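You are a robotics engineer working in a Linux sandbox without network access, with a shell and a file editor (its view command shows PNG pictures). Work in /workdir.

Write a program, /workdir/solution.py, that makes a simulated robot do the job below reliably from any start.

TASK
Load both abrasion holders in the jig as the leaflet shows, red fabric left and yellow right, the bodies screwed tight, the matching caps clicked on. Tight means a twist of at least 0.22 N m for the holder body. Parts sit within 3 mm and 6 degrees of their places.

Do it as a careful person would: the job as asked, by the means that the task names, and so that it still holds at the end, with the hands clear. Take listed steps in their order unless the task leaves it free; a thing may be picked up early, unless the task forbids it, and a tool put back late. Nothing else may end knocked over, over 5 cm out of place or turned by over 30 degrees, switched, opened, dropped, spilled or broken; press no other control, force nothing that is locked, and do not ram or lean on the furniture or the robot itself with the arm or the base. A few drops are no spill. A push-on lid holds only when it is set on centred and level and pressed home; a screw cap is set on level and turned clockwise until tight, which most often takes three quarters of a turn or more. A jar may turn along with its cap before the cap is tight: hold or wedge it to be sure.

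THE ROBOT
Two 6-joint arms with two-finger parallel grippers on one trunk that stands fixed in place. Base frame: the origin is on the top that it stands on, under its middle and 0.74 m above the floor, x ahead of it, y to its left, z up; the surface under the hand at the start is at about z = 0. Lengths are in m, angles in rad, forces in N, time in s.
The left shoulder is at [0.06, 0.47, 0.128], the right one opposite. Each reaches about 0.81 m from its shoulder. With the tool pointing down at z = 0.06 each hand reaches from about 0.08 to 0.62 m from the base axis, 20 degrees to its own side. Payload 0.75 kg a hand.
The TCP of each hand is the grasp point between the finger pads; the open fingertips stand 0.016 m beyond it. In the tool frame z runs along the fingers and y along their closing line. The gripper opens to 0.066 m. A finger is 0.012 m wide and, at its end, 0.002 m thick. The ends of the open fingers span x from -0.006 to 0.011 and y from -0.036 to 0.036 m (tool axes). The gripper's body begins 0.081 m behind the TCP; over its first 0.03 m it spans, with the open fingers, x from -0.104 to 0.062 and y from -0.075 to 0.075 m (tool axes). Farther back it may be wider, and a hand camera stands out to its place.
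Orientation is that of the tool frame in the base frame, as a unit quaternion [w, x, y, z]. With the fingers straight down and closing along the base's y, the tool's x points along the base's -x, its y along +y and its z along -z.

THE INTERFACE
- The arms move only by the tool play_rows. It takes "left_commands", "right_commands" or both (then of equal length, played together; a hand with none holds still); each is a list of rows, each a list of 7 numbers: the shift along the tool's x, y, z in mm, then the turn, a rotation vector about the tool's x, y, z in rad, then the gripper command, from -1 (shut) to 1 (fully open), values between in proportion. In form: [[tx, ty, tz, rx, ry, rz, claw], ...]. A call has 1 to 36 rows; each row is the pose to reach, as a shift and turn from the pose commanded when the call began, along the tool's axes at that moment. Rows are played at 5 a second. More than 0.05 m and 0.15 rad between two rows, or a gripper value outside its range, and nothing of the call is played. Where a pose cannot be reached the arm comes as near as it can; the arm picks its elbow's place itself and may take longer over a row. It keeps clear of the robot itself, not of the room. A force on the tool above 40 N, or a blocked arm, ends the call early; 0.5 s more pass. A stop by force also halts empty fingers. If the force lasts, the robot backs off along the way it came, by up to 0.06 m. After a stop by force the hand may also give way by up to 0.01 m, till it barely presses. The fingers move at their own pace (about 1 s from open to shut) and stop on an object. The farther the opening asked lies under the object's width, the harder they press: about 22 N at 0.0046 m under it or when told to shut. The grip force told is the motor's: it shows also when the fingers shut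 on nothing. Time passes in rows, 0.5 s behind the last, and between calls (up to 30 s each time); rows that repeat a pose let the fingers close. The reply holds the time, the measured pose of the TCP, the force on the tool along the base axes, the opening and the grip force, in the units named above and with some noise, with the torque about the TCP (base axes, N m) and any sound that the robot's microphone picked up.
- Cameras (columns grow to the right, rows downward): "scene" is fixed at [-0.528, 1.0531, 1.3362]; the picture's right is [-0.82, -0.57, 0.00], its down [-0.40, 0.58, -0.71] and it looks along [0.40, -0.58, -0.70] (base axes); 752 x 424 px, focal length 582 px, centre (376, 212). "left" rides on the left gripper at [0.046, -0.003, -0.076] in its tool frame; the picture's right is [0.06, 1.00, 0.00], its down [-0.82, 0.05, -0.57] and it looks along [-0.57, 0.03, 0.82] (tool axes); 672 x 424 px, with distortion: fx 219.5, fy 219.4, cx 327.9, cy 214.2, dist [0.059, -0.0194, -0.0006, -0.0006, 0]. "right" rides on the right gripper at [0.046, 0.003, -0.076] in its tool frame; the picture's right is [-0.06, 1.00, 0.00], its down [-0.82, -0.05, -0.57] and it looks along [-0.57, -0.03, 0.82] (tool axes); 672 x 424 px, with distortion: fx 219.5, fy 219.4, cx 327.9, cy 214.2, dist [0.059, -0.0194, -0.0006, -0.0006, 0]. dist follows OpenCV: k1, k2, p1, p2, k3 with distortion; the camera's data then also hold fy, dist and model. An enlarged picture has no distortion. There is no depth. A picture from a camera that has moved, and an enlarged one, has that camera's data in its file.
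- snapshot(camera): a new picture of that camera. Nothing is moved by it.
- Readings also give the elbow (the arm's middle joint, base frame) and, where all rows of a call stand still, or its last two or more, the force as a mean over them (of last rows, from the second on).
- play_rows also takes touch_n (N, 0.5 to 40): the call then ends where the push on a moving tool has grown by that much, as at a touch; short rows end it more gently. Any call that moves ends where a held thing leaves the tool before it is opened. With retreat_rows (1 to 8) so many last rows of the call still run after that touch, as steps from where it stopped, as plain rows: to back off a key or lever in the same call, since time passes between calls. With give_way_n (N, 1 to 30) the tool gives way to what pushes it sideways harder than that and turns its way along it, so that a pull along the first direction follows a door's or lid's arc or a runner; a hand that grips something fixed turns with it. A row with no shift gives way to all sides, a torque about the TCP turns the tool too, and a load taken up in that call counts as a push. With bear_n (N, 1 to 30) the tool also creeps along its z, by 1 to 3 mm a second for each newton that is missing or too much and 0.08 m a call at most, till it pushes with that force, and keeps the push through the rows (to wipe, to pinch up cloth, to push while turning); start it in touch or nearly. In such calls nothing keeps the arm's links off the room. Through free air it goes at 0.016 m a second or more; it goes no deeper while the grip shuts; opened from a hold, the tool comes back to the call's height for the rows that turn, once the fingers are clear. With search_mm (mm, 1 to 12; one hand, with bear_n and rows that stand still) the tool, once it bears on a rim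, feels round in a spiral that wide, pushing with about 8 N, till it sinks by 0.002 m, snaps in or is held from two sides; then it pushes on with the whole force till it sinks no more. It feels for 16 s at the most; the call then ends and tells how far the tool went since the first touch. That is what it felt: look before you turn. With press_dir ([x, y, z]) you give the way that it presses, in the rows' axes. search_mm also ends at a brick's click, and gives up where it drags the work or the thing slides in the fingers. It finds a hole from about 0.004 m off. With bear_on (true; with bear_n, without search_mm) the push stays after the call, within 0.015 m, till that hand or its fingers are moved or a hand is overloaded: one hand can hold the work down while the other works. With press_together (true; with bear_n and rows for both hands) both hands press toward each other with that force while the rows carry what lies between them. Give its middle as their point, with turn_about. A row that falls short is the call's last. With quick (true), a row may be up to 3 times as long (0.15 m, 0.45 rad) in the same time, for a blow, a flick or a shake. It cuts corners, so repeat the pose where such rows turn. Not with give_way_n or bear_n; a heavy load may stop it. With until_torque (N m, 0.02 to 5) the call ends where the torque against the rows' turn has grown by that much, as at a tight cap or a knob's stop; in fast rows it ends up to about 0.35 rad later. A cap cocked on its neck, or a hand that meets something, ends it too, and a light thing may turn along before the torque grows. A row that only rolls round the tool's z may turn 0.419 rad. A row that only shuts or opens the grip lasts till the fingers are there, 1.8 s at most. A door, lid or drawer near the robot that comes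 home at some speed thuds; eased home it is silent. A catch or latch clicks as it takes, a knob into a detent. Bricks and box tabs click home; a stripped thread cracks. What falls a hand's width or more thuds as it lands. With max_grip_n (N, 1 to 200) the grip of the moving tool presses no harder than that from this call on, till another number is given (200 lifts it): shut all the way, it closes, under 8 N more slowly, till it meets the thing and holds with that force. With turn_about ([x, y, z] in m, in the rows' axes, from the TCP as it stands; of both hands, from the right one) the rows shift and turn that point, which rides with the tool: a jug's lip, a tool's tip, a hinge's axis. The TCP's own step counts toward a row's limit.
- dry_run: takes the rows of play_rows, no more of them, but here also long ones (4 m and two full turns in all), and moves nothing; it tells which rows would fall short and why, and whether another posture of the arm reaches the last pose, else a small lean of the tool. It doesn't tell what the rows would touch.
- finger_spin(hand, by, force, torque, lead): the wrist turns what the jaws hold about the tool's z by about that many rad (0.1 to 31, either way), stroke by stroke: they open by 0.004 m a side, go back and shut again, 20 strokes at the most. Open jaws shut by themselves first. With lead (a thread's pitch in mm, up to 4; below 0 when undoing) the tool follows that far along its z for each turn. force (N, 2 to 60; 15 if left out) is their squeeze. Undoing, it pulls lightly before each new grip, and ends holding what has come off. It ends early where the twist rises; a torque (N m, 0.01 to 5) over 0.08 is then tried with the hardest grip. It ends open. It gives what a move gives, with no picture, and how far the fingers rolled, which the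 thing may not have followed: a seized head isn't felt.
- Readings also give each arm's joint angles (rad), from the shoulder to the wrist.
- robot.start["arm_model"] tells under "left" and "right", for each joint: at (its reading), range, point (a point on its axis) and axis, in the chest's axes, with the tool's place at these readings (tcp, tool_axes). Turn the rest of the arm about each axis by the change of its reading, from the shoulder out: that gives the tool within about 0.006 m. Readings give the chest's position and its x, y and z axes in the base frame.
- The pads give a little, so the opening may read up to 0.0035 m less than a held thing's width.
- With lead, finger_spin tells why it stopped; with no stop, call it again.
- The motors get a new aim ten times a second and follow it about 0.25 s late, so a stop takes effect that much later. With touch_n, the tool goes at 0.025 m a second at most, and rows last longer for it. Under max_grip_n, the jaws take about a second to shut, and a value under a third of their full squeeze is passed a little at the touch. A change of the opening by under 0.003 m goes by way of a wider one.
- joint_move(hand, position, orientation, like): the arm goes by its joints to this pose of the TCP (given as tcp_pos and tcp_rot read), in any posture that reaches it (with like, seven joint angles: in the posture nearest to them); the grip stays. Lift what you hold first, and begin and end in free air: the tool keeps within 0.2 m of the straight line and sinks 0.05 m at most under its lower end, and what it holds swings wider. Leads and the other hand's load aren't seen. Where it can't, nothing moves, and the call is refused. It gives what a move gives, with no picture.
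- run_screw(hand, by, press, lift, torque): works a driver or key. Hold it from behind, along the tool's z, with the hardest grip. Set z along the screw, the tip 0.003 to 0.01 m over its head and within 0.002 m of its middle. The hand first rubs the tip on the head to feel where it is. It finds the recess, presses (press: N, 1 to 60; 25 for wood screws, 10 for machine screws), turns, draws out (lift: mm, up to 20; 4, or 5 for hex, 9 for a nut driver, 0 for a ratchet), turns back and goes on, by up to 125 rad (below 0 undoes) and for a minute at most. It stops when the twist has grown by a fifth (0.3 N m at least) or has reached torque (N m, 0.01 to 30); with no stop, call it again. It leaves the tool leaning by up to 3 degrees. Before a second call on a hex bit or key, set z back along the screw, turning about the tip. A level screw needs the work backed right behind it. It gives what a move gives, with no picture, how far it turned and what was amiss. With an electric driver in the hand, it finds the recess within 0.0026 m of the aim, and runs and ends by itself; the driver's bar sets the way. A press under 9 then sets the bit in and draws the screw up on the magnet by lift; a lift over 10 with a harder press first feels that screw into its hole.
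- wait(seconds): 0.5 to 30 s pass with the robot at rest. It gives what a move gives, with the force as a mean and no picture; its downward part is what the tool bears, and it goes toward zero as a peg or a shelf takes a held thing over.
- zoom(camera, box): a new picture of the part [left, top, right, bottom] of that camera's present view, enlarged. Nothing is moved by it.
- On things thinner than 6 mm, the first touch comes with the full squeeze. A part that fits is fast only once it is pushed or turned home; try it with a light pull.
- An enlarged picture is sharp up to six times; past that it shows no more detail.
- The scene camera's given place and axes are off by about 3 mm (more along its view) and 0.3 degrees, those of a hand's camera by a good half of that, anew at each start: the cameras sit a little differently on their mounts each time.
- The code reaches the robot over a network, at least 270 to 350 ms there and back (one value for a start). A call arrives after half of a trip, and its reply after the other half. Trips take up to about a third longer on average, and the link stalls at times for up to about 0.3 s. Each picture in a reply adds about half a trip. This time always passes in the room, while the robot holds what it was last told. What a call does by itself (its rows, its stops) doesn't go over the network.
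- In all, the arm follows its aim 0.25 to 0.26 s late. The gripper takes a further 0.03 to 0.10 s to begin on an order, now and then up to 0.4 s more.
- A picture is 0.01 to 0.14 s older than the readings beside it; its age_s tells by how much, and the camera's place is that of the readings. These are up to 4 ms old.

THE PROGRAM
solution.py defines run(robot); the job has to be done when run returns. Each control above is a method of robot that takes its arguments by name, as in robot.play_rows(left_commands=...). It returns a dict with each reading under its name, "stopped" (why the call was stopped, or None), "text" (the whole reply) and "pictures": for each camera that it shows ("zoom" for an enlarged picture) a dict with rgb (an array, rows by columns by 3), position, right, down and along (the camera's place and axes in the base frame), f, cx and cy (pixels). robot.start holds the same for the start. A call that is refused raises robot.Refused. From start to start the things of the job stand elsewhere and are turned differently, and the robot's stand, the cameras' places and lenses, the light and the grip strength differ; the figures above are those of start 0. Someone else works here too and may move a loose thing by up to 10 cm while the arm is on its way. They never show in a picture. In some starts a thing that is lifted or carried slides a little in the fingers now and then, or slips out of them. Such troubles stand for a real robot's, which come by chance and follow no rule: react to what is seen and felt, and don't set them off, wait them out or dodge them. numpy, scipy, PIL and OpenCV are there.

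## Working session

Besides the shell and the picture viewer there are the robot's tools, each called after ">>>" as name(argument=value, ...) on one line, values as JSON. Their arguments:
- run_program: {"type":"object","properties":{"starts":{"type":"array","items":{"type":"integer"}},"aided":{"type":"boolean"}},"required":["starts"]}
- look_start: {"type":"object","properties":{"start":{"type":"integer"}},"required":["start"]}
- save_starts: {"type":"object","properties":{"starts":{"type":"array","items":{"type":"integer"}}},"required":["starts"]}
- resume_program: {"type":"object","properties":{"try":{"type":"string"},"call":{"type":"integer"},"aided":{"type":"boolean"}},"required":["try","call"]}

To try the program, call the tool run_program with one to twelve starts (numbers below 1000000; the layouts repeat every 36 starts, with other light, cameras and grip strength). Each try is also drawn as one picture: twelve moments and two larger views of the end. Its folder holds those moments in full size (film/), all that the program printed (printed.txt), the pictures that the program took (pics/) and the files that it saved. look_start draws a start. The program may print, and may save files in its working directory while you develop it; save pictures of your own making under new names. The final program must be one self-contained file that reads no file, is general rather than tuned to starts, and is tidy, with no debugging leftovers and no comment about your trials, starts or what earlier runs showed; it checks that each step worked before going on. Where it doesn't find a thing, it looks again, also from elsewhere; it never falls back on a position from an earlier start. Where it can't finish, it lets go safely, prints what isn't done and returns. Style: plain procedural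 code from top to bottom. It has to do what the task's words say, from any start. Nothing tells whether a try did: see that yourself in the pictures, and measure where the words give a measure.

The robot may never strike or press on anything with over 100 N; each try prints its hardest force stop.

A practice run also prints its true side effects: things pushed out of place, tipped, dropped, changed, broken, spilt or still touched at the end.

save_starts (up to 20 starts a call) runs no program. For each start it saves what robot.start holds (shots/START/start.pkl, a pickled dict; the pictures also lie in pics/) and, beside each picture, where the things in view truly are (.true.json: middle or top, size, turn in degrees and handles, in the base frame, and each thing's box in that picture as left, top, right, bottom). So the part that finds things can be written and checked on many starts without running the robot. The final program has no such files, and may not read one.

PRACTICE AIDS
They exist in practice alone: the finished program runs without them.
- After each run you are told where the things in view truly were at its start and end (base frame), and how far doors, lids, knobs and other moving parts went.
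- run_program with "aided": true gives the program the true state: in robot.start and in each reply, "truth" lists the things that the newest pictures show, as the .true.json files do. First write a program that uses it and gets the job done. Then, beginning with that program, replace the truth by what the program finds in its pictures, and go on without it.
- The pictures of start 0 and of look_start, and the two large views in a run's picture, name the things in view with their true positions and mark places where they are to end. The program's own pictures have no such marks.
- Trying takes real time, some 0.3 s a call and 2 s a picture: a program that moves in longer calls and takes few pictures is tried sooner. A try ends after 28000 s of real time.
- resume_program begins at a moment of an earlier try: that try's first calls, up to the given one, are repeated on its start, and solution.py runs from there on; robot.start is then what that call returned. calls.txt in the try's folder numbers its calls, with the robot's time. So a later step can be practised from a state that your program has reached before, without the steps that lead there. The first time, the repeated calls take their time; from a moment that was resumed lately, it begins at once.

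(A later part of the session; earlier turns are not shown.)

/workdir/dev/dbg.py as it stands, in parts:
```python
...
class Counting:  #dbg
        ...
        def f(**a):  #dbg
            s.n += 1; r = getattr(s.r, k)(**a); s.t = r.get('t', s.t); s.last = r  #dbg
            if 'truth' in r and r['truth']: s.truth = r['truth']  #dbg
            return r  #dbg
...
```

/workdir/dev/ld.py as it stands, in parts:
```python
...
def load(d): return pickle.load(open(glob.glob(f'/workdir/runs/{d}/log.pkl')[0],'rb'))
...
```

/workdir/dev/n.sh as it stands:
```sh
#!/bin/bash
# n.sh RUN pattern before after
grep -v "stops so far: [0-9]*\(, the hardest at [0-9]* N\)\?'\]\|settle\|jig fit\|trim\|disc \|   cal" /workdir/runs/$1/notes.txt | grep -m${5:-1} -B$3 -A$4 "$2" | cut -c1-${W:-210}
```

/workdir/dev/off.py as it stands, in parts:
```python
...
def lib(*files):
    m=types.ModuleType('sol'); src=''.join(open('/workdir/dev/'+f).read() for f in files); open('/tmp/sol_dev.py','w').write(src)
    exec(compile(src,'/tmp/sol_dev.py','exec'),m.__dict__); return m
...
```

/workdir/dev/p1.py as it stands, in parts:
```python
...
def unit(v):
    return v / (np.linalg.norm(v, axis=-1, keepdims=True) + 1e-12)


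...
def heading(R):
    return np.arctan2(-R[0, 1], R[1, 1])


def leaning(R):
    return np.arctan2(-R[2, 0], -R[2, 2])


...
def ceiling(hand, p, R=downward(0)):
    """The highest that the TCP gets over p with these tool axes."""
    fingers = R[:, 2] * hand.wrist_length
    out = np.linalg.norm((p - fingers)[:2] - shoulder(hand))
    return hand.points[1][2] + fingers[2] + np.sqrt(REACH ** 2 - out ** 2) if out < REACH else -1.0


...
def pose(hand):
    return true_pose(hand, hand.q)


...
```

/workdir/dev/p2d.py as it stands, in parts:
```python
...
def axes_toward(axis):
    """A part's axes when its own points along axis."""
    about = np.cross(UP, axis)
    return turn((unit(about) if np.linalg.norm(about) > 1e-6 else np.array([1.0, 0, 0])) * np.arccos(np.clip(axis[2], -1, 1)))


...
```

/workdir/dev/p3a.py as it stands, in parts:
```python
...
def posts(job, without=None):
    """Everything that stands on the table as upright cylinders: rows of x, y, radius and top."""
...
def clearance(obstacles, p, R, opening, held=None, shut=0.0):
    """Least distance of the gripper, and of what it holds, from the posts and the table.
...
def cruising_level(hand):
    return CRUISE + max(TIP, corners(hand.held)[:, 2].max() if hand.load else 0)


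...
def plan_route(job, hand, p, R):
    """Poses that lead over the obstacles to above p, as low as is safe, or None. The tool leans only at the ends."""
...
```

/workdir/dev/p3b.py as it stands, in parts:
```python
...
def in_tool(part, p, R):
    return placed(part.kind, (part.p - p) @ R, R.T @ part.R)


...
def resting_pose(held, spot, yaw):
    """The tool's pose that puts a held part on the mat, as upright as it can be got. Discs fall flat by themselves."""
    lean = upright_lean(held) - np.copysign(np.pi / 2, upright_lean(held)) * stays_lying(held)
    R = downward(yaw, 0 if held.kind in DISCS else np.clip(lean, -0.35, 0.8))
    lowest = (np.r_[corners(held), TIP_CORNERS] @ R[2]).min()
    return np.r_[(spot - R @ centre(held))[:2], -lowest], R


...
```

>>> run_program(starts=[72,73,74,75,77,78,79,80], aided=true)

```text
start 72: the program ran to its end; ended at 2170 s after 750 calls; force stops 0; side effects: none; picture: runs/026_start72/film.png
truly, at the start (base frame, m): ring nut middle [0.264, 0.15, 0.007], turned 140.0 degrees; red fabric disc middle [0.364, -0.125, 0.02], turned 87.0 degrees; foam disc middle [0.362, 0.125, 0.021], turned 90.0 degrees; steel insert middle [0.097, 0.006, 0.009], turned -170.0 degrees; spindle middle [0.362, -0.014, 0.051], turned 90.0 degrees; loading weight middle [0.34, 0.306, 0.012], turned -37.0 degrees; ring nut middle [0.467, -0.396, 0.007], turned -158.0 degrees; yellow fabric disc middle [0.362, 0.055, 0.02], turned 90.0 degrees; foam disc middle [0.362, -0.205, 0.021], turned 90.0 degrees; steel insert middle [0.153, -0.184, 0.009], turned 133.0 degrees; spindle middle [0.362, -0.066, 0.051], turned 90.0 degrees; loading weight middle [0.267, -0.407, 0.012], turned 76.0 degrees; holder body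 middle [0.071, 0.253, 0.021], turned 145.0 degrees; red marker cap middle [0.181, 0.006, 0.008], turned -2.0 degrees; holder body middle [0.029, -0.258, 0.021], turned -29.0 degrees; yellow marker cap middle [0.151, 0.18, 0.008], turned -9.0 degrees
truly, at the end (base frame, m): ring nut middle [0.262, 0.01, 0.015], turned 88.0 degrees; spindle middle [0.262, 0.01, 0.084], turned -20.0 degrees; loading weight middle [0.34, 0.306, 0.012], turned -37.0 degrees; ring nut middle [0.262, -0.09, 0.015], turned -150.0 degrees; spindle middle [0.12, -0.157, 0.009], turned -96.0 degrees; loading weight middle [0.267, -0.407, 0.012], turned 76.0 degrees; holder body middle [0.262, 0.01, 0.037], turned 167.0 degrees; red marker cap middle [0.167, -0.012, 0.008], turned 28.0 degrees; holder body middle [0.262, -0.09, 0.037], turned -94.0 degrees; yellow marker cap middle [0.151, 0.18, 0.008], turned -9.0 degrees; sieve cover middle [0.202, 0.745, 0.014], turned -90.0 degrees; leaflet middle [0.553, 0.091, 0.133], turned -91.0 degrees
Stopped: the spindle cannot be gripped as it lies
Not done in the red holder: weight, red cap
Not done in the yellow holder: spindle, weight, yellow cap
t 2169.9 cpu 558 MB 631 [6, 5] ['DROP red cap [155.05 -26.8   50.44]', 'DROP spindle [261.22 -93.89  73.97]', 'the spindle is lost', 'the spindle is not where it was', 'the spindle cannot be gripped as it lies', 'the spindle cannot be gripped as it lies', 'the spindle cannot be gripped as it lies', 'the spindle cannot be gripped as it lies']

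start 73: the program ran to its end; ended at 1419 s after 506 calls; force stops 0; side effects: ab spindle0 is still touched; picture: runs/026_start73/film.png
truly, at the start (base frame, m): ring nut middle [0.309, 0.294, 0.007], turned 82.0 degrees; red fabric disc middle [0.364, -0.018, 0.016], turned 92.0 degrees; foam disc middle [0.362, 0.225, 0.021], turned 90.0 degrees; steel insert middle [0.305, 0.445, 0.009], turned -112.0 degrees; spindle middle [0.362, 0.086, 0.051], turned 90.0 degrees; loading weight middle [0.065, 0.246, 0.012], turned -34.0 degrees; ring nut middle [0.31, -0.111, 0.007], turned -103.0 degrees; yellow fabric disc middle [0.362, 0.151, 0.02], turned 90.0 degrees; foam disc middle [0.361, -0.084, 0.015], turned 81.0 degrees; steel insert middle [0.138, -0.302, 0.009], turned -108.0 degrees; spindle middle [0.362, 0.034, 0.051], turned 90.0 degrees; loading weight middle [0.2, -0.217, 0.012], turned 87.0 degrees; holder body middle [0.501, 0.28, 0.021], turned 180.0 degrees; red marker cap middle [0.313, -0.023, 0.008], turned 6.0 degrees; holder body middle [0.136, 0.025, 0.021], turned 63.0 degrees; yellow marker cap middle [0.204, 0.275, 0.008], turned -129.0 degrees
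truly, at the end (base frame, m): ring nut middle [0.262, 0.11, 0.015], turned 28.0 degrees; spindle middle [0.344, 0.038, 0.062], turned -153.0 degrees; loading weight middle [0.065, 0.246, 0.012], turned -34.0 degrees; ring nut middle [0.262, 0.01, 0.015], turned -32.0 degrees; spindle middle [0.362, 0.034, 0.051], turned 90.0 degrees; loading weight middle [0.2, -0.217, 0.012], turned 87.0 degrees; holder body middle [0.262, 0.11, 0.037], turned 13.0 degrees; red marker cap middle [0.148, 0.231, 0.009], turned 116.0 degrees; holder body middle [0.262, 0.01, 0.037], turned 175.0 degrees; leaflet middle [0.583, -0.005, 0.133], turned -84.0 degrees
Stopped: the left arm finds no free way
The hand could not be taken away: the left arm finds no free way
Not done in the red holder: spindle, weight, red cap
Not done in the yellow holder: spindle, weight, yellow cap
t 1419.3 cpu 367 MB 436 [5, 5] ['DROP red cap [170.85  89.    60.61]', 'DROP spindle [371.04  93.42  76.25]', 'the left arm finds no free way', 'the left arm finds no free way', 'the left arm finds no free way', 'the left arm finds no free way', 'the left arm finds no free way', 'the left arm finds no free way']

start 74: the program ran to its end; ended at 1410 s after 495 calls; force stops 0; side effects: ab spindle0 is still touched; picture: runs/026_start74/film.png
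truly, at the start (base frame, m): ring nut middle [0.351, 0.218, 0.007], turned 81.0 degrees; red fabric disc middle [0.361, -0.188, 0.02], turned 87.0 degrees; foam disc middle [0.362, 0.075, 0.021], turned 90.0 degrees; steel insert middle [0.147, 0.013, 0.009], turned -174.0 degrees; spindle middle [0.362, -0.064, 0.051], turned 90.0 degrees; loading weight middle [0.301, 0.33, 0.012], turned -18.0 degrees; ring nut middle [0.244, -0.564, 0.007], turned -153.0 degrees; yellow fabric disc middle [0.363, 0.015, 0.02], turned 89.0 degrees; foam disc middle [0.362, -0.255, 0.021], turned 90.0 degrees; steel insert middle [0.272, -0.43, 0.009], turned 101.0 degrees; spindle middle [0.362, -0.116, 0.051], turned 90.0 degrees; loading weight middle [0.492, -0.366, 0.012], turned -118.0 degrees; holder body middle [0.206, 0.187, 0.021], turned 140.0 degrees; red marker cap middle [0.226, -0.232, 0.008], turned -154.0 degrees; holder body middle [0.366, -0.535, 0.021], turned -164.0 degrees; yellow marker cap middle [0.106, 0.128, 0.008], turned 86.0 degrees
truly, at the end (base frame, m): ring nut middle [0.262, -0.04, 0.015], turned 90.0 degrees; spindle middle [0.222, -0.005, 0.067], turned 59.0 degrees; loading weight middle [0.301, 0.33, 0.012], turned -18.0 degrees; ring nut middle [0.262, -0.14, 0.015], turned -32.0 degrees; spindle middle [0.362, -0.116, 0.051], turned 90.0 degrees; loading weight middle [0.492, -0.366, 0.012], turned -118.0 degrees; holder body middle [0.262, -0.04, 0.037], turned 133.0 degrees; red marker cap middle [0.226, -0.232, 0.008], turned -154.0 degrees; holder body middle [0.262, -0.14, 0.037], turned -123.0 degrees; yellow marker cap middle [0.106, 0.128, 0.008], turned 86.0 degrees; leaflet middle [0.561, -0.06, 0.133], turned -89.0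 degrees
Stopped: the left arm finds no free way
The hand could not be taken away: the left arm finds no free way
Not done in the red holder: spindle, weight, red cap
Not done in the yellow holder: spindle, weight, yellow cap
t 1410.1 cpu 403 MB 541 [5, 5] ['the left arm was stopped (stopped in row 8 (lef', 'DROP spindle [275.53 -43.82  72.98]', 'the left arm finds no free way', 'the left arm finds no free way', 'the left arm finds no free way', 'the left arm finds no free way', 'the left arm finds no free way', 'the left arm finds no free way']

start 75: the program ran to its end; ended at 1551 s after 627 calls; force stops 0; side effects: none; picture: runs/026_start75/film.png
truly, at the start (base frame, m): ring nut middle [0.189, 0.137, 0.007], turned -108.0 degrees; red fabric disc middle [0.364, -0.112, 0.014], turned 91.0 degrees; foam disc middle [0.362, 0.125, 0.021], turned 90.0 degrees; steel insert middle [0.306, 0.3, 0.009], turned 20.0 degrees; spindle middle [0.362, -0.014, 0.051], turned 90.0 degrees; loading weight middle [0.148, -0.063, 0.012], turned -12.0 degrees; ring nut middle [0.05, -0.114, 0.007], turned 60.0 degrees; yellow fabric disc middle [0.362, 0.055, 0.02], turned 90.0 degrees; foam disc middle [0.363, -0.206, 0.021], turned 90.0 degrees; steel insert middle [0.299, -0.266, 0.009], turned -154.0 degrees; spindle middle [0.362, -0.066, 0.051], turned 90.0 degrees; loading weight middle [0.414, -0.325, 0.012], turned 107.0 degrees; holder body middle [0.11, 0.239, 0.021], turned -146.0 degrees; red marker cap middle [0.141, -0.322, 0.008], turned -161.0 degrees; holder body middle [0.29, -0.468, 0.021], turned 160.0 degrees; yellow marker cap middle [0.272, 0.242, 0.008], turned 141.0 degrees
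truly, at the end (base frame, m): ring nut middle [0.262, 0.01, 0.015], turned -152.0 degrees; loading weight middle [0.262, 0.01, 0.104], turned -142.0 degrees; ring nut middle [0.262, -0.09, 0.015], turned 148.0 degrees; spindle middle [0.262, -0.09, 0.084], turned 88.0 degrees; loading weight middle [0.263, -0.09, 0.104], turned 137.0 degrees; holder body middle [0.262, 0.01, 0.037], turned -134.0 degrees; red marker cap middle [0.262, 0.01, 0.128], turned 93.0 degrees; holder body middle [0.262, -0.09, 0.037], turned -168.0 degrees; yellow marker cap middle [0.262, -0.09, 0.128], turned -78.0 degrees; sieve cover middle [0.202, 0.745, 0.014], turned -90.0 degrees
t 1550.7 cpu 159 MB 410 [8, 8] ['the nut is not where it was', 'DROP red cap [ 140.33 -346.49  156.11]']

start 77: the program ran to its end; ended at 1544 s after 656 calls; force stops 0; side effects: none; picture: runs/026_start77/film.png
truly, at the start (base frame, m): ring nut middle [0.134, 0.111, 0.007], turned 44.0 degrees; red fabric disc middle [0.362, -0.135, 0.02], turned 90.0 degrees; foam disc middle [0.362, 0.125, 0.021], turned 90.0 degrees; steel insert middle [0.425, 0.041, 0.009], turned 145.0 degrees; spindle middle [0.362, -0.014, 0.051], turned 90.0 degrees; loading weight middle [0.236, 0.329, 0.012], turned 32.0 degrees; ring nut middle [0.23, -0.304, 0.007], turned 103.0 degrees; yellow fabric disc middle [0.362, 0.055, 0.02], turned 90.0 degrees; foam disc middle [0.362, -0.205, 0.021], turned 90.0 degrees; steel insert middle [0.305, -0.158, 0.009], turned 90.0 degrees; spindle middle [0.362, -0.066, 0.051], turned 90.0 degrees; loading weight middle [0.217, -0.402, 0.012], turned -175.0 degrees; holder body middle [0.345, 0.291, 0.021], turned -142.0 degrees; red marker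 cap middle [0.239, -0.183, 0.008], turned -80.0 degrees; holder body middle [0.429, -0.335, 0.021], turned 162.0 degrees; yellow marker cap middle [0.152, -0.097, 0.008], turned 104.0 degrees
truly, at the end (base frame, m): ring nut middle [0.262, 0.01, 0.015], turned 28.0 degrees; spindle middle [0.262, 0.01, 0.084], turned -19.0 degrees; loading weight middle [0.263, 0.01, 0.104], turned 23.0 degrees; ring nut middle [0.262, -0.09, 0.015], turned 148.0 degrees; spindle middle [0.262, -0.09, 0.084], turned 86.0 degrees; loading weight middle [0.263, -0.089, 0.104], turned -145.0 degrees; holder body middle [0.262, 0.01, 0.037], turned -179.0 degrees; red marker cap middle [0.263, 0.01, 0.128], turned -30.0 degrees; holder body middle [0.262, -0.09, 0.037], turned 173.0 degrees; yellow marker cap middle [0.262, -0.09, 0.128], turned 64.0 degrees
t 1543.4 cpu 180 MB 438 [8, 8] ['DROP spindle [303.52 -72.69  82.09]', 'DROP yellow cap [168.43 -83.52 146.21]']

start 78: the program ran to its end; ended at 2725 s after 1044 calls; force stops 1, the hardest at 40 N; side effects: none; picture: runs/026_start78/film.png
truly, at the start (base frame, m): ring nut middle [0.262, 0.443, 0.007], turned -147.0 degrees; red fabric disc middle [0.362, -0.017, 0.016], turned 89.0 degrees; foam disc middle [0.362, 0.225, 0.021], turned 90.0 degrees; steel insert middle [0.097, 0.279, 0.009], turned 32.0 degrees; spindle middle [0.362, 0.086, 0.051], turned 90.0 degrees; loading weight middle [0.206, 0.314, 0.012], turned 176.0 degrees; ring nut middle [0.118, 0.036, 0.007], turned -147.0 degrees; yellow fabric disc middle [0.362, 0.155, 0.02], turned 90.0 degrees; foam disc middle [0.359, -0.081, 0.015], turned 84.0 degrees; steel insert middle [0.252, -0.165, 0.009], turned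 56.0 degrees; spindle middle [0.362, 0.034, 0.051], turned 90.0 degrees; loading weight middle [0.395, -0.192, 0.012], turned 114.0 degrees; holder body middle [0.297, 0.302, 0.021], turned -18.0 degrees; red marker cap middle [0.224, -0.081, 0.008], turned 89.0 degrees; holder body middle [0.271, -0.347, 0.021], turned 166.0 degrees; yellow marker cap middle [0.125, 0.224, 0.008], turned -169.0 degrees
truly, at the end (base frame, m): ring nut middle [0.262, 0.11, 0.015], turned 150.0 degrees; spindle middle [0.262, 0.11, 0.084], turned -158.0 degrees; loading weight middle [0.262, 0.11, 0.104], turned -90.0 degrees; ring nut middle [0.262, 0.01, 0.015], turned -92.0 degrees; spindle middle [0.262, 0.01, 0.084], turned -58.0 degrees; loading weight middle [0.262, 0.01, 0.104], turned 56.0 degrees; holder body middle [0.262, 0.11, 0.037], turned -55.0 degrees; red marker cap middle [0.158, 0.066, 0.008], turned 72.0 degrees; holder body middle [0.262, 0.01, 0.037], turned 168.0 degrees; yellow marker cap middle [0.125, 0.224, 0.008], turned -169.0 degrees
Stopped: the red cap does not go in
Not done in the red holder: red cap
Not done in the yellow holder: yellow cap
t 2724.6 cpu 388 MB 439 [7, 7] ['DROP spindle [333.39  37.97  80.31]', 'DROP red cap [252.66  77.23 161.8 ]', 'the red cap does not go in', 'the red cap does not go in', 'the red cap is not where it was', 'the left arm finds no free way', 'the left arm was stopped (stopped in row 3 (lef', 'the red cap does not go in']

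start 79: the program ran to its end; ended at 1749 s after 646 calls; force stops 0; side effects: none; picture: runs/026_start79/film.png
truly, at the start (base frame, m): ring nut middle [0.405, 0.296, 0.007], turned 163.0 degrees; red fabric disc middle [0.313, -0.064, 0.015], turned 94.0 degrees; foam disc middle [0.308, 0.173, 0.021], turned 92.0 degrees; steel insert middle [0.183, 0.25, 0.009], turned 5.0 degrees; spindle middle [0.312, 0.036, 0.051], turned 90.0 degrees; loading weight middle [0.218, 0.186, 0.012], turned -94.0 degrees; ring nut middle [0.104, 0.003, 0.007], turned -125.0 degrees; yellow fabric disc middle [0.312, 0.097, 0.02], turned 90.0 degrees; foam disc middle [0.314, -0.137, 0.017], turned 98.0 degrees; steel insert middle [0.2, -0.228, 0.009], turned -52.0 degrees; spindle middle [0.312, -0.016, 0.051], turned 90.0 degrees; loading weight middle [0.079, -0.296, 0.012], turned -104.0 degrees; holder body middle [0.047, 0.295, 0.021], turned 22.0 degrees; red marker cap middle [0.353, -0.395, 0.008], turned -44.0 degrees; holder body middle [0.348, -0.286, 0.021], turned -115.0 degrees; yellow marker cap middle [0.26, 0.296, 0.008], turned -141.0 degrees
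truly, at the end (base frame, m): ring nut middle [0.212, 0.06, 0.015], turned -32.0 degrees; spindle middle [0.212, 0.06, 0.084], turned 111.0 degrees; loading weight middle [0.213, 0.06, 0.104], turned -104.0 degrees; ring nut middle [0.212, -0.04, 0.015], turned 28.0 degrees; spindle middle [0.212, -0.04, 0.084], turned 83.0 degrees; loading weight middle [0.213, -0.04, 0.104], turned -135.0 degrees; holder body middle [0.212, 0.06, 0.037], turned 43.0 degrees; red marker cap middle [0.144, 0.002, 0.009], turned -79.0 degrees; holder body middle [0.212, -0.04, 0.037], turned -42.0 degrees; yellow marker cap middle [0.26, 0.296, 0.008], turned -141.0 degrees; sieve cover middle [0.152, 0.795, 0.014], turned -90.0 degrees
Stopped: the red cap cannot be gripped as it lies
Not done in the red holder: red cap
Not done in the yellow holder: yellow cap
t 1749.2 cpu 365 MB 519 [7, 7] ['the right arm was stopped (stopped in row 14 (r', 'the right arm finds no free way', 'DROP red cap [107.75  86.68  56.02]', 'the red cap cannot be gripped as it lies', 'the red cap cannot be gripped as it lies', 'the red cap cannot be gripped as it lies', 'the red cap cannot be gripped as it lies', 'the red cap cannot be gripped as it lies']

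start 80: the program ran to its end; ended at 1474 s after 595 calls; force stops 0; side effects: none; picture: runs/026_start80/film.png
truly, at the start (base frame, m): ring nut middle [0.071, 0.177, 0.007], turned 140.0 degrees; red fabric disc middle [0.361, -0.138, 0.02], turned 87.0 degrees; foam disc middle [0.366, 0.133, 0.021], turned 90.0 degrees; steel insert middle [0.273, 0.199, 0.009], turned 32.0 degrees; spindle middle [0.362, -0.014, 0.051], turned 90.0 degrees; loading weight middle [0.147, 0.011, 0.012], turned -163.0 degrees; ring nut middle [0.132, -0.21, 0.007], turned 138.0 degrees; yellow fabric disc middle [0.361, 0.065, 0.02], turned 93.0 degrees; foam disc middle [0.362, -0.205, 0.021], turned 90.0 degrees; steel insert middle [0.04, -0.255, 0.009], turned -39.0 degrees; spindle middle [0.362, -0.066, 0.051], turned 90.0 degrees; loading weight middle [0.225, -0.376, 0.012], turned 1.0 degrees; holder body middle [0.049, 0.319, 0.021], turned 111.0 degrees; red marker cap middle [0.234, -0.319, 0.008], turned 149.0 degrees; holder body middle [0.346, -0.319, 0.021], turned 15.0 degrees; yellow marker cap middle [0.448, 0.153, 0.008], turned -57.0 degrees
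truly, at the end (base frame, m): ring nut middle [0.262, 0.01, 0.015], turned -152.0 degrees; spindle middle [0.262, 0.01, 0.084], turned -29.0 degrees; loading weight middle [0.263, 0.01, 0.104], turned -132.0 degrees; ring nut middle [0.262, -0.09, 0.015], turned 88.0 degrees; spindle middle [0.262, -0.09, 0.084], turned 88.0 degrees; loading weight middle [0.263, -0.09, 0.104], turned 21.0 degrees; holder body middle [0.262, 0.01, 0.037], turned 144.0 degrees; red marker cap middle [0.262, 0.01, 0.128], turned 59.0 degrees; holder body middle [0.262, -0.09, 0.037], turned 17.0 degrees; yellow marker cap middle [0.263, -0.09, 0.128], turned -15.0 degrees; sieve cover middle [0.202, 0.745, 0.014], turned -90.0 degrees
t 1474.3 cpu 182 MB 439 [8, 8] ['DROP spindle [322.88 -11.13  79.7 ]', 'DROP yellow cap [147.71 -37.29  55.91]']
```

```bash
cd /workdir/dev; for s in 72 73 74; do echo "-- $s"; W=230 ./n.sh 026_start$s 'DROP spindle' 2 26 1 | grep -v "   spot" | uniq -c | cut -c5-; done
```

```text
-- 72
  1    gripped spindle 8.3 32.7 [0.71 0.8  1.43]
  1 set in right spindle -1 yaw 0.87 0.02 t 1201.0
  1 !! DROP spindle [261.22 -93.89  73.97]
  1 !! trouble dropped
  1 found spindle loose [ 214.38 -132.97   22.08] [-0.6  -0.7  -0.39] [([0.262, 0.01, 0.084], 0), ([0.218, -0.128, 0.023], 114)]
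  1 pick right spindle [ 241.9  -100.56   39.91] yaw 0.87 -0.0 room 12.81 t 1273.8
  1    seen 509 spindle 0.67 [-0.78 -0.4   1.84] [-0.58 -0.7  -0.41]
  1    lower [-0.27  0.81 -0.03]
  1    gripped spindle 8.8 32.5 [-0.06 -0.02 -1.44]
  1 set down right spindle [ 117.5 -162.5    0. ] yaw 3.14 room 20.58 t 1325.2
  1    slid? 0.48 0.54 0.17 0.19 [-4.49  0.32  6.33] 0.02
  1    held 520 spindle 0.48 0.48 [-0.76  0.12  1.86] -1.95
  1    down [ 0.48  1.09 -1.04]
  1 !! trouble the spindle is lost
-- 73
  1    gripped spindle 8.8 29.8 [ 0.74  0.24 -0.63]
  1 set in left spindle 1 yaw -0.87 0.0 t 1118.0
  1 !! DROP spindle [371.04  93.42  76.25]
  1 !! trouble dropped
  1 found spindle loose [352.24  43.45  15.47] [-0.43 -0.85 -0.29] [([0.343, 0.04, 0.019], 108), ([0.362, 0.034, 0.051], 0)]
  1 pick left spindle [372.25  82.76  28.84] yaw -2.04 -0.35 room -2.08 t 1188.3
  1    seen 493 spindle 0.59 [-0.32  1.   -0.3 ] [-0.43 -0.86 -0.29]
  1    lower [-0.37 -0.23  1.6 ]
  1    gripped spindle 8.8 29.9 [ 2.03 -0.5   1.44]
  1 set in left spindle 1 yaw -1.07 1.51 t 1237.3
  1    tight route -8.0
  1 !! trouble the left arm finds no free way
  1 set down left spindle [292.5 262.5   0. ] yaw -0.0 room 20.39 t 1266.1
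  1    tight route -8.0
  1 !! trouble the left arm finds no free way
  1 set down left spindle [292.5 262.5   0. ] yaw -0.0 room 20.39 t 1295.3
  1    tight route -8.0
  1 !! trouble the left arm finds no free way
  1 set down left spindle [292.5 262.5   0. ] yaw -0.0 room 20.39 t 1322.9
  1    tight route -8.0
  1 !! trouble the left arm finds no free way
  1 set down left spindle [292.5 262.5   0. ] yaw -0.0 room 20.39 t 1350.4
  1    tight route -8.0
-- 74
  1    gripped spindle 8.7 29.4 [ 0.14 -0.18 -1.85]
  1 set in right spindle 1 yaw -0.87 0.01 t 1117.5
  1 !! DROP spindle [275.53 -43.82  72.98]
  1 !! trouble dropped
  1 found spindle loose [231.24  -6.33  22.13] [-0.57  0.72 -0.39] [([0.219, -0.004, 0.023], 114), ([0.362, -0.116, 0.051], 0)]
  1 pick left spindle [257.37 -39.68  40.29] yaw -0.91 -0.0 room 11.79 t 1190.5
  1    seen 480 spindle 0.63 [-1.04  0.94  1.95] [-0.55  0.72 -0.42]
  1    lower [0.43 0.3  1.1 ]
  1    gripped spindle 8.7 28.8 [-0.01  1.69 -2.29]
  1 set down left spindle [192.5  75.    0. ] yaw -3.14 room 19.75 t 1250.2
  1    tight route -8.0
  1 !! trouble the left arm finds no free way
  1 set down left spindle [192.5  75.    0. ] yaw -3.14 room 19.75 t 1275.7
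  1    tight route -8.0
  1 !! trouble the left arm finds no free way
  1 set down left spindle [192.5  75.    0. ] yaw -3.14 room 19.75 t 1300.5
  1    tight route -8.0
  1 !! trouble the left arm finds no free way
  1 set down left spindle [192.5  75.    0. ] yaw -3.14 room 19.75 t 1323.9
  1    tight route -8.0
  1 !! trouble the left arm finds no free way
  1 set down left spindle [192.5  75.    0. ] yaw -3.14 room 19.75 t 1344.7
  1    tight route -8.0
```

```bash
cd /workdir/dev; cat t19.py; ls ../runs/026_start73/*.pkl | tail -30 | xargs -n1 basename | tr '\n' ' '; cat > t20.py <<'EOF'
from off import *
import pickle
S=lib('p1.py','p2a.py','p2b.py','p2c.py','p2d.py','p3a.py','p3b.py')
run=sys.argv[1]
ck=sorted(glob.glob(f'/workdir/runs/{run}/ck*.pkl'),key=lambda f:int(f.split('ck')[-1][:-4]))[-1]
job=pickle.load(open(ck,'rb'))
L=load(run)['log']; e=[e for e in L if e.get('kind')=='move' and e['h']=='left'][-1]
h=job.hands[0]; h.aim=e['aim']; h.q=e['q']; h.opening=0
p,R=S.pose(h); print(p,S.heading(R),S.leaning(R))
sp=max([q for q in job.parts if q.kind=='spindle'],key=lambda q:q.p[1])
P,A=eval(sys.argv[2]),S.unit(np.array(eval(sys.argv[3])))
sp.p=np.array(P)/1000+[0,0,.032]; sp.R=S.axes_toward(A); h.held=S.in_tool(sp,p,R); h.load=sp; sp.place='hand'
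print(h.held.p,h.held.R[:,2],S.cruising_level(h))
ob=S.posts(job)
for z in (.06,.1,.15,.2,.27): print(z,S.ceiling(h,p,R),S.clearance(ob,np.r_[p[:2],z],R,0,h.held),S.clearance(ob,np.r_[p[:2],z],R,0))
print(job.leaflet, job.jig)
goal=S.resting_pose(h.held,np.array(eval(sys.argv[4])+[0])/1000,float(sys.argv[5])); print(goal[0],S.leaning(goal[1]))
r=S.plan_route(job,h,np.r_[goal[0][:2],S.cruising_level(h)],goal[1]); print(r is not None, S.TEXT)
EOF
python t20.py 026_start73 "[372,83.7,28.5]" "[-0.43,-0.86,-0.29]" "[292.5,262.5]" 0;python t20.py 026_start74 "[256.3,-38.7,42.2]" "[-0.55,0.72,-0.42]" "[192.5,75]" -3.14
```

```text
from t18 import *
for c in CASES:
    job,part=case(*c); plan=S.choose_grip(job,part,job.hands)
    print(c[0], plan and (plan.hand.name,round(plan.yaw,2),round(S.leaning(plan.R),2),round(plan.room*1000,1),(plan.p*1000).round()))
    for holder in job.holders:
        for h in job.hands:
            for kind,ly in (('fabric',0),('spindle',1)):
                pl=S.plan_seating(h,holder,S.usual_hold(kind,ly),S.posts(job,part))
                if pl: print('  ',holder.side,h.name,kind,round(pl.yaw,2),round(S.leaning(pl.R),2),round(pl.room*1000),S.joints_for(h,pl.p,pl.R,np.r_[h.q[:4],-.5 if ly else 1,0]*[1,1,1,0,1,1]).round(2))
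ck138.pkl ck169.pkl ck195.pkl ck239.pkl ck261.pkl ck286.pkl ck355.pkl ck44.pkl ck463.pkl ck69.pkl ck93.pkl log.pkl [0.34035258 0.01671596 0.06345563] -2.0418303352389913 -0.331613008335803
[ 0.06906927 -0.00225624  0.02686077] [-0.99925464  0.00122719 -0.03858302] 0.08574329858831634
0.06 0.12355832247800155 -0.037912183943397515 0.008493093270823366
0.1 0.12355832247800155 -0.029139086041102755 0.012493093270823364
0.15 0.12355832247800155 0.020860913958897234 0.03894836145000219
0.2 0.12355832247800155 0.07086091395889726 0.0889483614500022
0.27 0.12355832247800155 0.1260790957770791 0.1515604363245192
[ 0.49606977 -0.01235784  0.105     ] [0.271 0.064 0.   ]
[0.31645425 0.26469967 0.03306499] -0.03859263001289426
False ['   tight route -8.0']
[0.21408931 0.01929174 0.06008508] -0.925035679334496 0.017051960889770918
[-0.07194742 -0.00128001 -0.01288201] [ 0.91428114 -0.00323478  0.40506731] 0.0781806451873251
0.06 0.29678553724742773 -0.007520776636114157 0.03209933036890823
0.1 0.29678553724742773 0.014189279902029506 0.05580733961363686
0.15 0.29678553724742773 0.0641892799020295 0.07709434800033926
0.2 0.29678553724742773 0.07747196200482975 0.07747196200482975
0.27 0.29678553724742773 0.07747196200482975 0.07747196200482975
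[ 0.47490717 -0.06095321  0.015     ] [ 0.274 -0.092  0.   ]
[0.21850874 0.07361229 0.02493194] -0.35
False ['   tight route -8.0']
```

```bash
cd /workdir/dev; W=230 ./n.sh 026_start72 'the spindle is lost' 8 40 1 | uniq -c | cut -c5- | awk '!/   spot/ || (++n%3==1)'; echo; W=230 ./n.sh 026_start79 'DROP red cap' 2 14 1 | awk '!/   spot/ || (++n%3==1)'
```

```text
  1    held 520 spindle 0.48 0.48 [-0.76  0.12  1.86] -1.95
  1    down [ 0.48  1.09 -1.04]
  1    spot [526, 528, 530] spindle [ 117.18 -159.28    8.38] [ 1.   -0.01  0.03] score 0.6 0.65 0.85 0.88 0
  1    spot [534, 537, 540] spindle [ 117.51 -160.8     7.98] [ 1.   -0.    0.04] score 0.39 0.46 0.77 0.8 0
  1 !! trouble the spindle is lost
  1    spot [546, 548, 550] spindle [ 117.16 -159.38    8.71] [ 1.   -0.    0.03] score 0.6 0.64 0.87 0.85 0
  1    spot [554, 557, 560] spindle [ 117.23 -160.47    9.12] [1.   0.01 0.02] score 0.4 0.47 0.76 0.8 0
  1 survey 15 [('red cap', 164, -15, 4.2), ('weight', 336, 301, 2.0), ('weight', 263, -411, 1.4), ('yellow cap', 148, 176, 1.5)]
  1 survey 16 [('red cap', 164, -15, 7.9), ('weight', 336, 301, 4.4), ('yellow cap', 148, 175, 2.5), ('weight', 263, -411, 2.3)]
  1 pick right spindle [359. -18.   5.] yaw 1.05 -0.0 room 22.1 t 1638.2
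  1    seen 606 spindle 0.21 [0.45 0.7  0.  ] [ 0.   -0.01  1.  ]
  1 !! trouble the spindle is not where it was
  1 survey 15 [('red cap', 163, -15, 4.3), ('weight', 336, 301, 1.9), ('weight', 263, -411, 1.4), ('yellow cap', 148, 175, 1.6)]
  1 survey 15 [('red cap', 163, -15, 8.0), ('weight', 336, 301, 4.4), ('yellow cap', 148, 175, 3.3), ('weight', 263, -411, 2.4)]
  1    spot [641, 628, 643] spindle [439.98 -24.96  80.08] [ 0.81  0.41 -0.42] score 0.46 0.61 0.48 0.55 2
  1    spot [654, 657] spindle [453.2  -17.77  31.59] [ 0.26  0.8  -0.54] score 0.29 0.32 0.91 0.6 6
  1    spot [643, 641, 613] spindle [ 270.15 -180.2    34.66] [-0.35  0.69 -0.63] score 0.35 0.58 0.22 0.48 2
  1    spot [641, 651, 617] spindle [563.93 -13.79  60.2 ] [-0.35 -0.56  0.75] score 0.53 0.74 0.31 0.58 12
  1    spot [661] spindle [567.39  -4.36  52.74] [-0.49 -0.51  0.7 ] score 0.49 0.5 0.99 0.91 1
  1 found spindle loose [567.39  -4.36  52.74] [-0.49 -0.51  0.7 ] []
  1 !! trouble the spindle cannot be gripped as it lies
  1    spot [667] spindle [521.59  50.75  44.23] [ 0.33  0.75 -0.57] score 0.78 0.78 1.0 0.87 5
  1    spot [672, 675] spindle [530.3   43.87  61.31] [-0.66 -0.65  0.38] score 0.41 0.44 0.91 0.66 2
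  1 found spindle loose [530.3   43.87  61.31] [-0.66 -0.65  0.38] []
  1 !! trouble the spindle cannot be gripped as it lies
  1    spot [681] spindle [535.52 -51.22  14.22] [ 0.1  -0.97 -0.24] score 0.75 0.75 1.0 0.86 12

   tight route -3.93
   reply 542 1435.2 ['heard: thud']
!! DROP red cap [107.75  86.68  56.02]
!! trouble dropped
   tight route -3.72
   spot [548, 550, 553] red cap [150.54  23.39   7.92] [ 0.94  0.31 -0.12] score 0.71 0.76 0.81 0.72 0
   spot [557, 560, 563] red cap [151.7   17.15   8.32] [-0.94 -0.34  0.05] score 0.52 0.63 0.64 0.69 9
found red cap loose [151.7   17.15   8.32] [-0.94 -0.34  0.05] [([0.144, 0.002, 0.009], 86)]
!! trouble the red cap cannot be gripped as it lies
   spot [569, 571, 573] red cap [151.82  17.06   9.35] [ 0.94  0.33 -0.11] score 0.85 0.85 0.99 0.89 6
   spot [577, 580, 583] red cap [151.87  17.22   8.66] [ 0.94  0.34 -0.04] score 0.34 0.45 0.66 0.61 11
```

```bash
cd /workdir/runs; for f in 01[89]_*/notes.txt 02*_*/notes.txt; do awk -v f=${f%/*} '/^pick /{n++; last=$0} /^   gripped/{g++} /!! trouble the (left|right) (arm was stopped|hand does not hold)/{split(last,a," "); print f, "grip#" g, a[3], a[4], substr($0,12,150)}' $f; done; echo; for f in 01[89]_*/notes.txt 02*_*/notes.txt; do echo -n "${f%/*}:$(grep -c '^   gripped' $f) "; done | sed 's/_start/_/g'
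```

```text
019_start11 grip#1 nut [ the right arm was stopped (stopped in row 11 (right hand): the arm was blocked (arm near the robot's body); the commanded pose is now the measured one
019_start11 grip#1 nut [ the right arm was stopped (stopped in row 8 (right hand): the arm was blocked (arm near the robot's body); the commanded pose is now the measured one)
019_start3 grip#1 nut [189.88 the left hand does not hold the nut
019_start4 grip#8 foam [ the right arm was stopped (stopped in row 3 (right hand): the force on the tool passed its limit at 44 N (the readings are from after the stop); the c
019_start4 grip#8 foam [ the right arm was stopped (stopped in row 3 (right hand): the force on the tool passed its limit at 53 N (the readings are from after the stop); the c
019_start4 grip#8 foam [ the right arm was stopped (stopped in row 2 (right hand): the force on the tool passed its limit at 53 N (the readings are from after the stop); the c
019_start4 grip#8 foam [ the right arm was stopped (stopped in row 2 (right hand): the force on the tool passed its limit at 56 N (the readings are from after the stop); the c
019_start4 grip#8 foam [ the right arm was stopped (stopped in row 3 (right hand): the force on the tool passed its limit at 54 N (the readings are from after the stop); the c
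019_start5 grip#1 nut [152.98 the left arm was stopped (stopped in row 9 (left hand): the held thing left the tool; the commanded pose is now the measured one)
019_start5 grip#2 nut [214.36 the left hand does not hold the nut
021_start43 grip#1 nut [418.71 the left arm was stopped (stopped in row 11 (left hand): the held thing left the tool; the commanded pose is now the measured one)
022_start11 grip#16 spindle [383. the right arm was stopped (stopped in row 20 (right hand): the held thing left the tool; the commanded pose is now the measured one)
023_start15 grip#10 insert [ the right arm was stopped (stopped in row 7 (right hand): the held thing left the tool; the commanded pose is now the measured one)
023_start37 grip#9 red fabric the left hand does not hold the fabric
023_start37 grip#9 red fabric the left arm was stopped (stopped in row 7 (left hand): the force on the tool passed its limit at 44 N (the readings are from after the stop); the com
026_start74 grip#1 nut [362.47 the left arm was stopped (stopped in row 8 (left hand): the held thing left the tool; the commanded pose is now the measured one)
026_start78 grip#22 red cap the left arm was stopped (stopped in row 3 (left hand): the force on the tool passed its limit at 40 N (the readings are from after the stop); the com
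026_start79 grip#2 nut [113.09 the right arm was stopped (stopped in row 14 (right hand): the held thing left the tool; the commanded pose is now the measured one)

018_0:19 018_1:19 018_12:15 018_14:19 019_10:17 019_11:13 019_12:20 019_17:18 019_2:18 019_3:20 019_4:8 019_5:19 019_6:19 019_7:19 019_8:18 019_9:19 021_11:1 021_13:1 021_15:1 021_16:1 021_18:1 021_19:1 021_36:1 021_37:1 021_39:1 021_4:1 021_43:2 021_50:1 022_11:17 022_4:17 022_43:19 023_13:23 023_15:14 023_16:21 023_18:14 023_19:4 023_36:22 023_37:9 023_39:10 024_38:4 024_40:5 024_41:5 024_42:6 024_44:5 024_45:4 024_46:4 024_47:6 024_48:6 024_49:5 025_38:4 025_40:5 025_42:5 025_45:4 025_47:7 025_48:6 025_51:5 025_52:5 026_72:14 026_73:15 026_74:13 026_75:19 026_77:19 026_78:24 026_79:19 026_80:18 
```

```bash
cd /workdir/dev; W=200 ./n.sh 026_start78 'DROP red cap' 2 150 1 | grep -v "   spot\|held \|slid?\|anchor\|lined up" | cut -c1-200 | head -70
```

```text
set in left red cap 1 yaw -0.87 -0.0 t 1479.0
   reply 581 1485.9 ['heard: thud, thud']
!! DROP red cap [252.66  77.23 161.8 ]
!! trouble dropped
survey 16 [('red cap', 103, 177, 2.6), ('yellow cap', 121, 234, 2.0)]
pick left red cap [103.57 177.01   0.3 ] yaw -1.4 -0.0 room 24.72 t 1579.8
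   seen 621 red cap 0.73 [0.59 0.04 0.69] [0. 0. 1.]
   lower [0.71 0.29 0.3 ]
   gripped red cap 16.8 19.9 [ 1.    0.29 -0.18]
set in left red cap 1 yaw -0.87 0.0 t 1602.9
   pressed [ 1.52 -0.89  2.54] [ 1.  -3.   9.5] heard: thud, thud
   pressed [ 2.06 -1.52  1.54] [ 2.2 -1.9 10.2] heard: thud, thud
   pressed [ 2.12 -1.24  1.76] [ 2.  -1.7  7.4] heard: thud, thud
   pressed on 5.0 [ 2.02 -1.14 -1.64] [ 1.3 -2.5  7.1] heard: thud, thud
   pressed on 8.0 [ 2.84 -2.11 -2.45] [ 2.8 -5.1 11.6] heard: thud, thud
   pressed on 11.0 [ 3.38 -2.76 -3.16] [ 3.3 -5.9 14.1] heard: thud, thud
   pressed on 14.0 [ 4.02 -3.97 -3.78] [ 4.7 -7.  19.9] heard: thud, thud
   reply 643 1648.9 ['the left tool went since the first touch: [0.0028, -0.0024, -0.0003]']
   pressed [ 0.41  0.06 -2.6 ] [ 1.  -0.2  3.6] heard: thud, thud
   pressed [ 0.48 -0.27 -1.88] [ 0.4 -1.5  4. ] heard: thud, thud
   pressed on 5.0 [ 0.18 -0.07 -3.28] [-0.4 -0.7  6.3] heard: thud, thud
   pressed on 8.0 [ 0.4  -0.23 -4.65] [ 0.3 -2.6 13.8] heard: thud, thud
   pressed on 11.0 [ 0.35 -0.21 -7.49] [-0.6 -0.4  8.4] heard: thud, thud
   pressed on 14.0 [  0.29  -0.12 -10.04] [-1.4  1.7 10.3] heard: thud, thud
   reply 660 1692.1 ['the left tool went since the first touch: [0.0034, -0.0046, 0.0014]']
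   pressed [ 0.89 -1.59  0.04] [ 2.5 -5.6 13.6] heard: thud, thud
   pressed [ 1.04 -1.55  2.37] [ 2.3 -3.5 12.3] heard: thud, thud
   pressed [ 0.96 -1.67  0.09] [ 0.9 -3.4 12.2] heard: thud, thud
   pressed on 5.0 [ 0.96 -1.57 -0.11] [ 0.4 -2.9 11.6] heard: thud, thud
   pressed on 8.0 [ 1.73 -2.49 -0.55] [ 2.7 -4.8 17.8] heard: thud, thud
   pressed on 11.0 [ 2.26 -3.49 -1.21] [ 2.8 -4.  19.4] heard: thud, thud
   pressed on 14.0 [ 3.13 -4.51 -2.05] [ 3.2 -7.4 21.7] heard: thud, thud
!! trouble the red cap does not go in
set down left red cap [142.5  62.5   0. ] yaw -1.57 room 15.15 t 1724.8
   down [ 0.01 -0.13 -2.08]
survey 16 [('yellow cap', 121, 234, 2.1), ('red cap', 139, 82, 1.0)]
pick left red cap [139.58  82.79  -0.28] yaw -1.57 -0.0 room 18.07 t 1779.8
   seen 706 red cap 0.83 [0.22 0.66 2.13] [ 0. -0.  1.]
   lower [ 0.71 -0.08  0.12]
   gripped red cap 16.7 19.7 [ 0.79  0.01 -0.45]
set in left red cap 1 yaw -0.87 0.0 t 1802.9
   pressed [ 1.86 -1.92  5.43] [ 2.7 -5.5 18.6] heard: thud, thud
   pressed [ 2.19 -2.31  5.45] [ 2.3 -4.3 22.3] heard: thud, thud
   reply 726 1849.4 ['the left tool went since the first touch: [0.0018, -0.0035, -0.0001]']
   pressed [-0.08 -2.2   7.76] [ 2.7 -1.5 20.6] heard: thud, thud
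   pressed [-0.37 -2.99  1.14] [ 5.6 -4.4 16.1] heard: thud, thud
   pressed on 5.0 [-1.16 -2.59 -2.38] [ 4.5 -4.2 14.3] heard: thud, thud
   pressed on 8.0 [-0.47 -4.43 -3.05] [ 6.3 -8.7 18.5] heard: thud, thud
   pressed on 11.0 [-0.34 -5.13 -3.33] [ 6.9 -8.1 23. ] heard: thud, thud
   pressed on 14.0 [-0.76 -5.25 -5.42] [ 3.7 -6.2 20. ] heard: thud, thud
   reply 733 1875.6 ['the left tool went since the first touch: [0.0044, -0.0003, -0.0021]']
   pressed [ 1.47 -1.9   2.04] [ 2.9 -3.6 10.4] heard: thud, thud
   pressed [ 2.76 -2.38  0.48] [ 1.9 -4.4 10.3] heard: thud, thud
   pressed [ 3.17 -2.71  4.19] [ 3.7 -5.5 11.3] heard: thud, thud
   pressed [ 2.74 -1.59  1.29] [ 2.6 -4.4 10.2] heard: thud, thud
   pressed on 5.0 [ 2.29 -0.59 -0.65] [ 2.9 -2.3  7.9] heard: thud, thud
   pressed on 8.0 [ 3.03 -1.78 -1.41] [ 2.6 -3.5 10. ] heard: thud, thud
   pressed on 11.0 [ 4.03 -3.75 -2.24] [ 5.1 -7.9 16.4] heard: thud, thud
   pressed on 14.0 [ 4.77 -4.72 -2.81] [  5.8 -10.5  19.6] heard: thud, thud
   reply 754 1928.5 ['the left tool went since the first touch: [0.003, 0.0008, -0.0001]']
   pressed [ 0.34  0.45 -1.75] [-0.3 -2.6  3.2] heard: thud, thud
   pressed [ 0.74  0.16 -1.75] [ 0.  -1.6  4.9] heard: thud, thud
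   pressed on 5.0 [ 1.39 -0.67 -2.18] [ 1.2 -3.9 12.2] heard: thud, thud
   pressed on 8.0 [ 1.7  -1.3  -3.41] [ 2.6 -3.9 13.8] heard: thud, thud
   pressed on 11.0 [ 0.61 -0.24 -6.35] [ 0.1 -1.4 12.5] heard: thud, thud
   pressed on 14.0 [ -0.14   1.07 -12.95] [-0.6  0.1  4.3] heard: thud, thud
   reply 769 1970.4 ['the left tool went since the first touch: [0.0002, 0.0029, -0.0005]']
!! trouble the red cap does not go in
set down left red cap [155.  75.   0.] yaw -2.27 room 11.45 t 1975.2
   tight route -1.62
```

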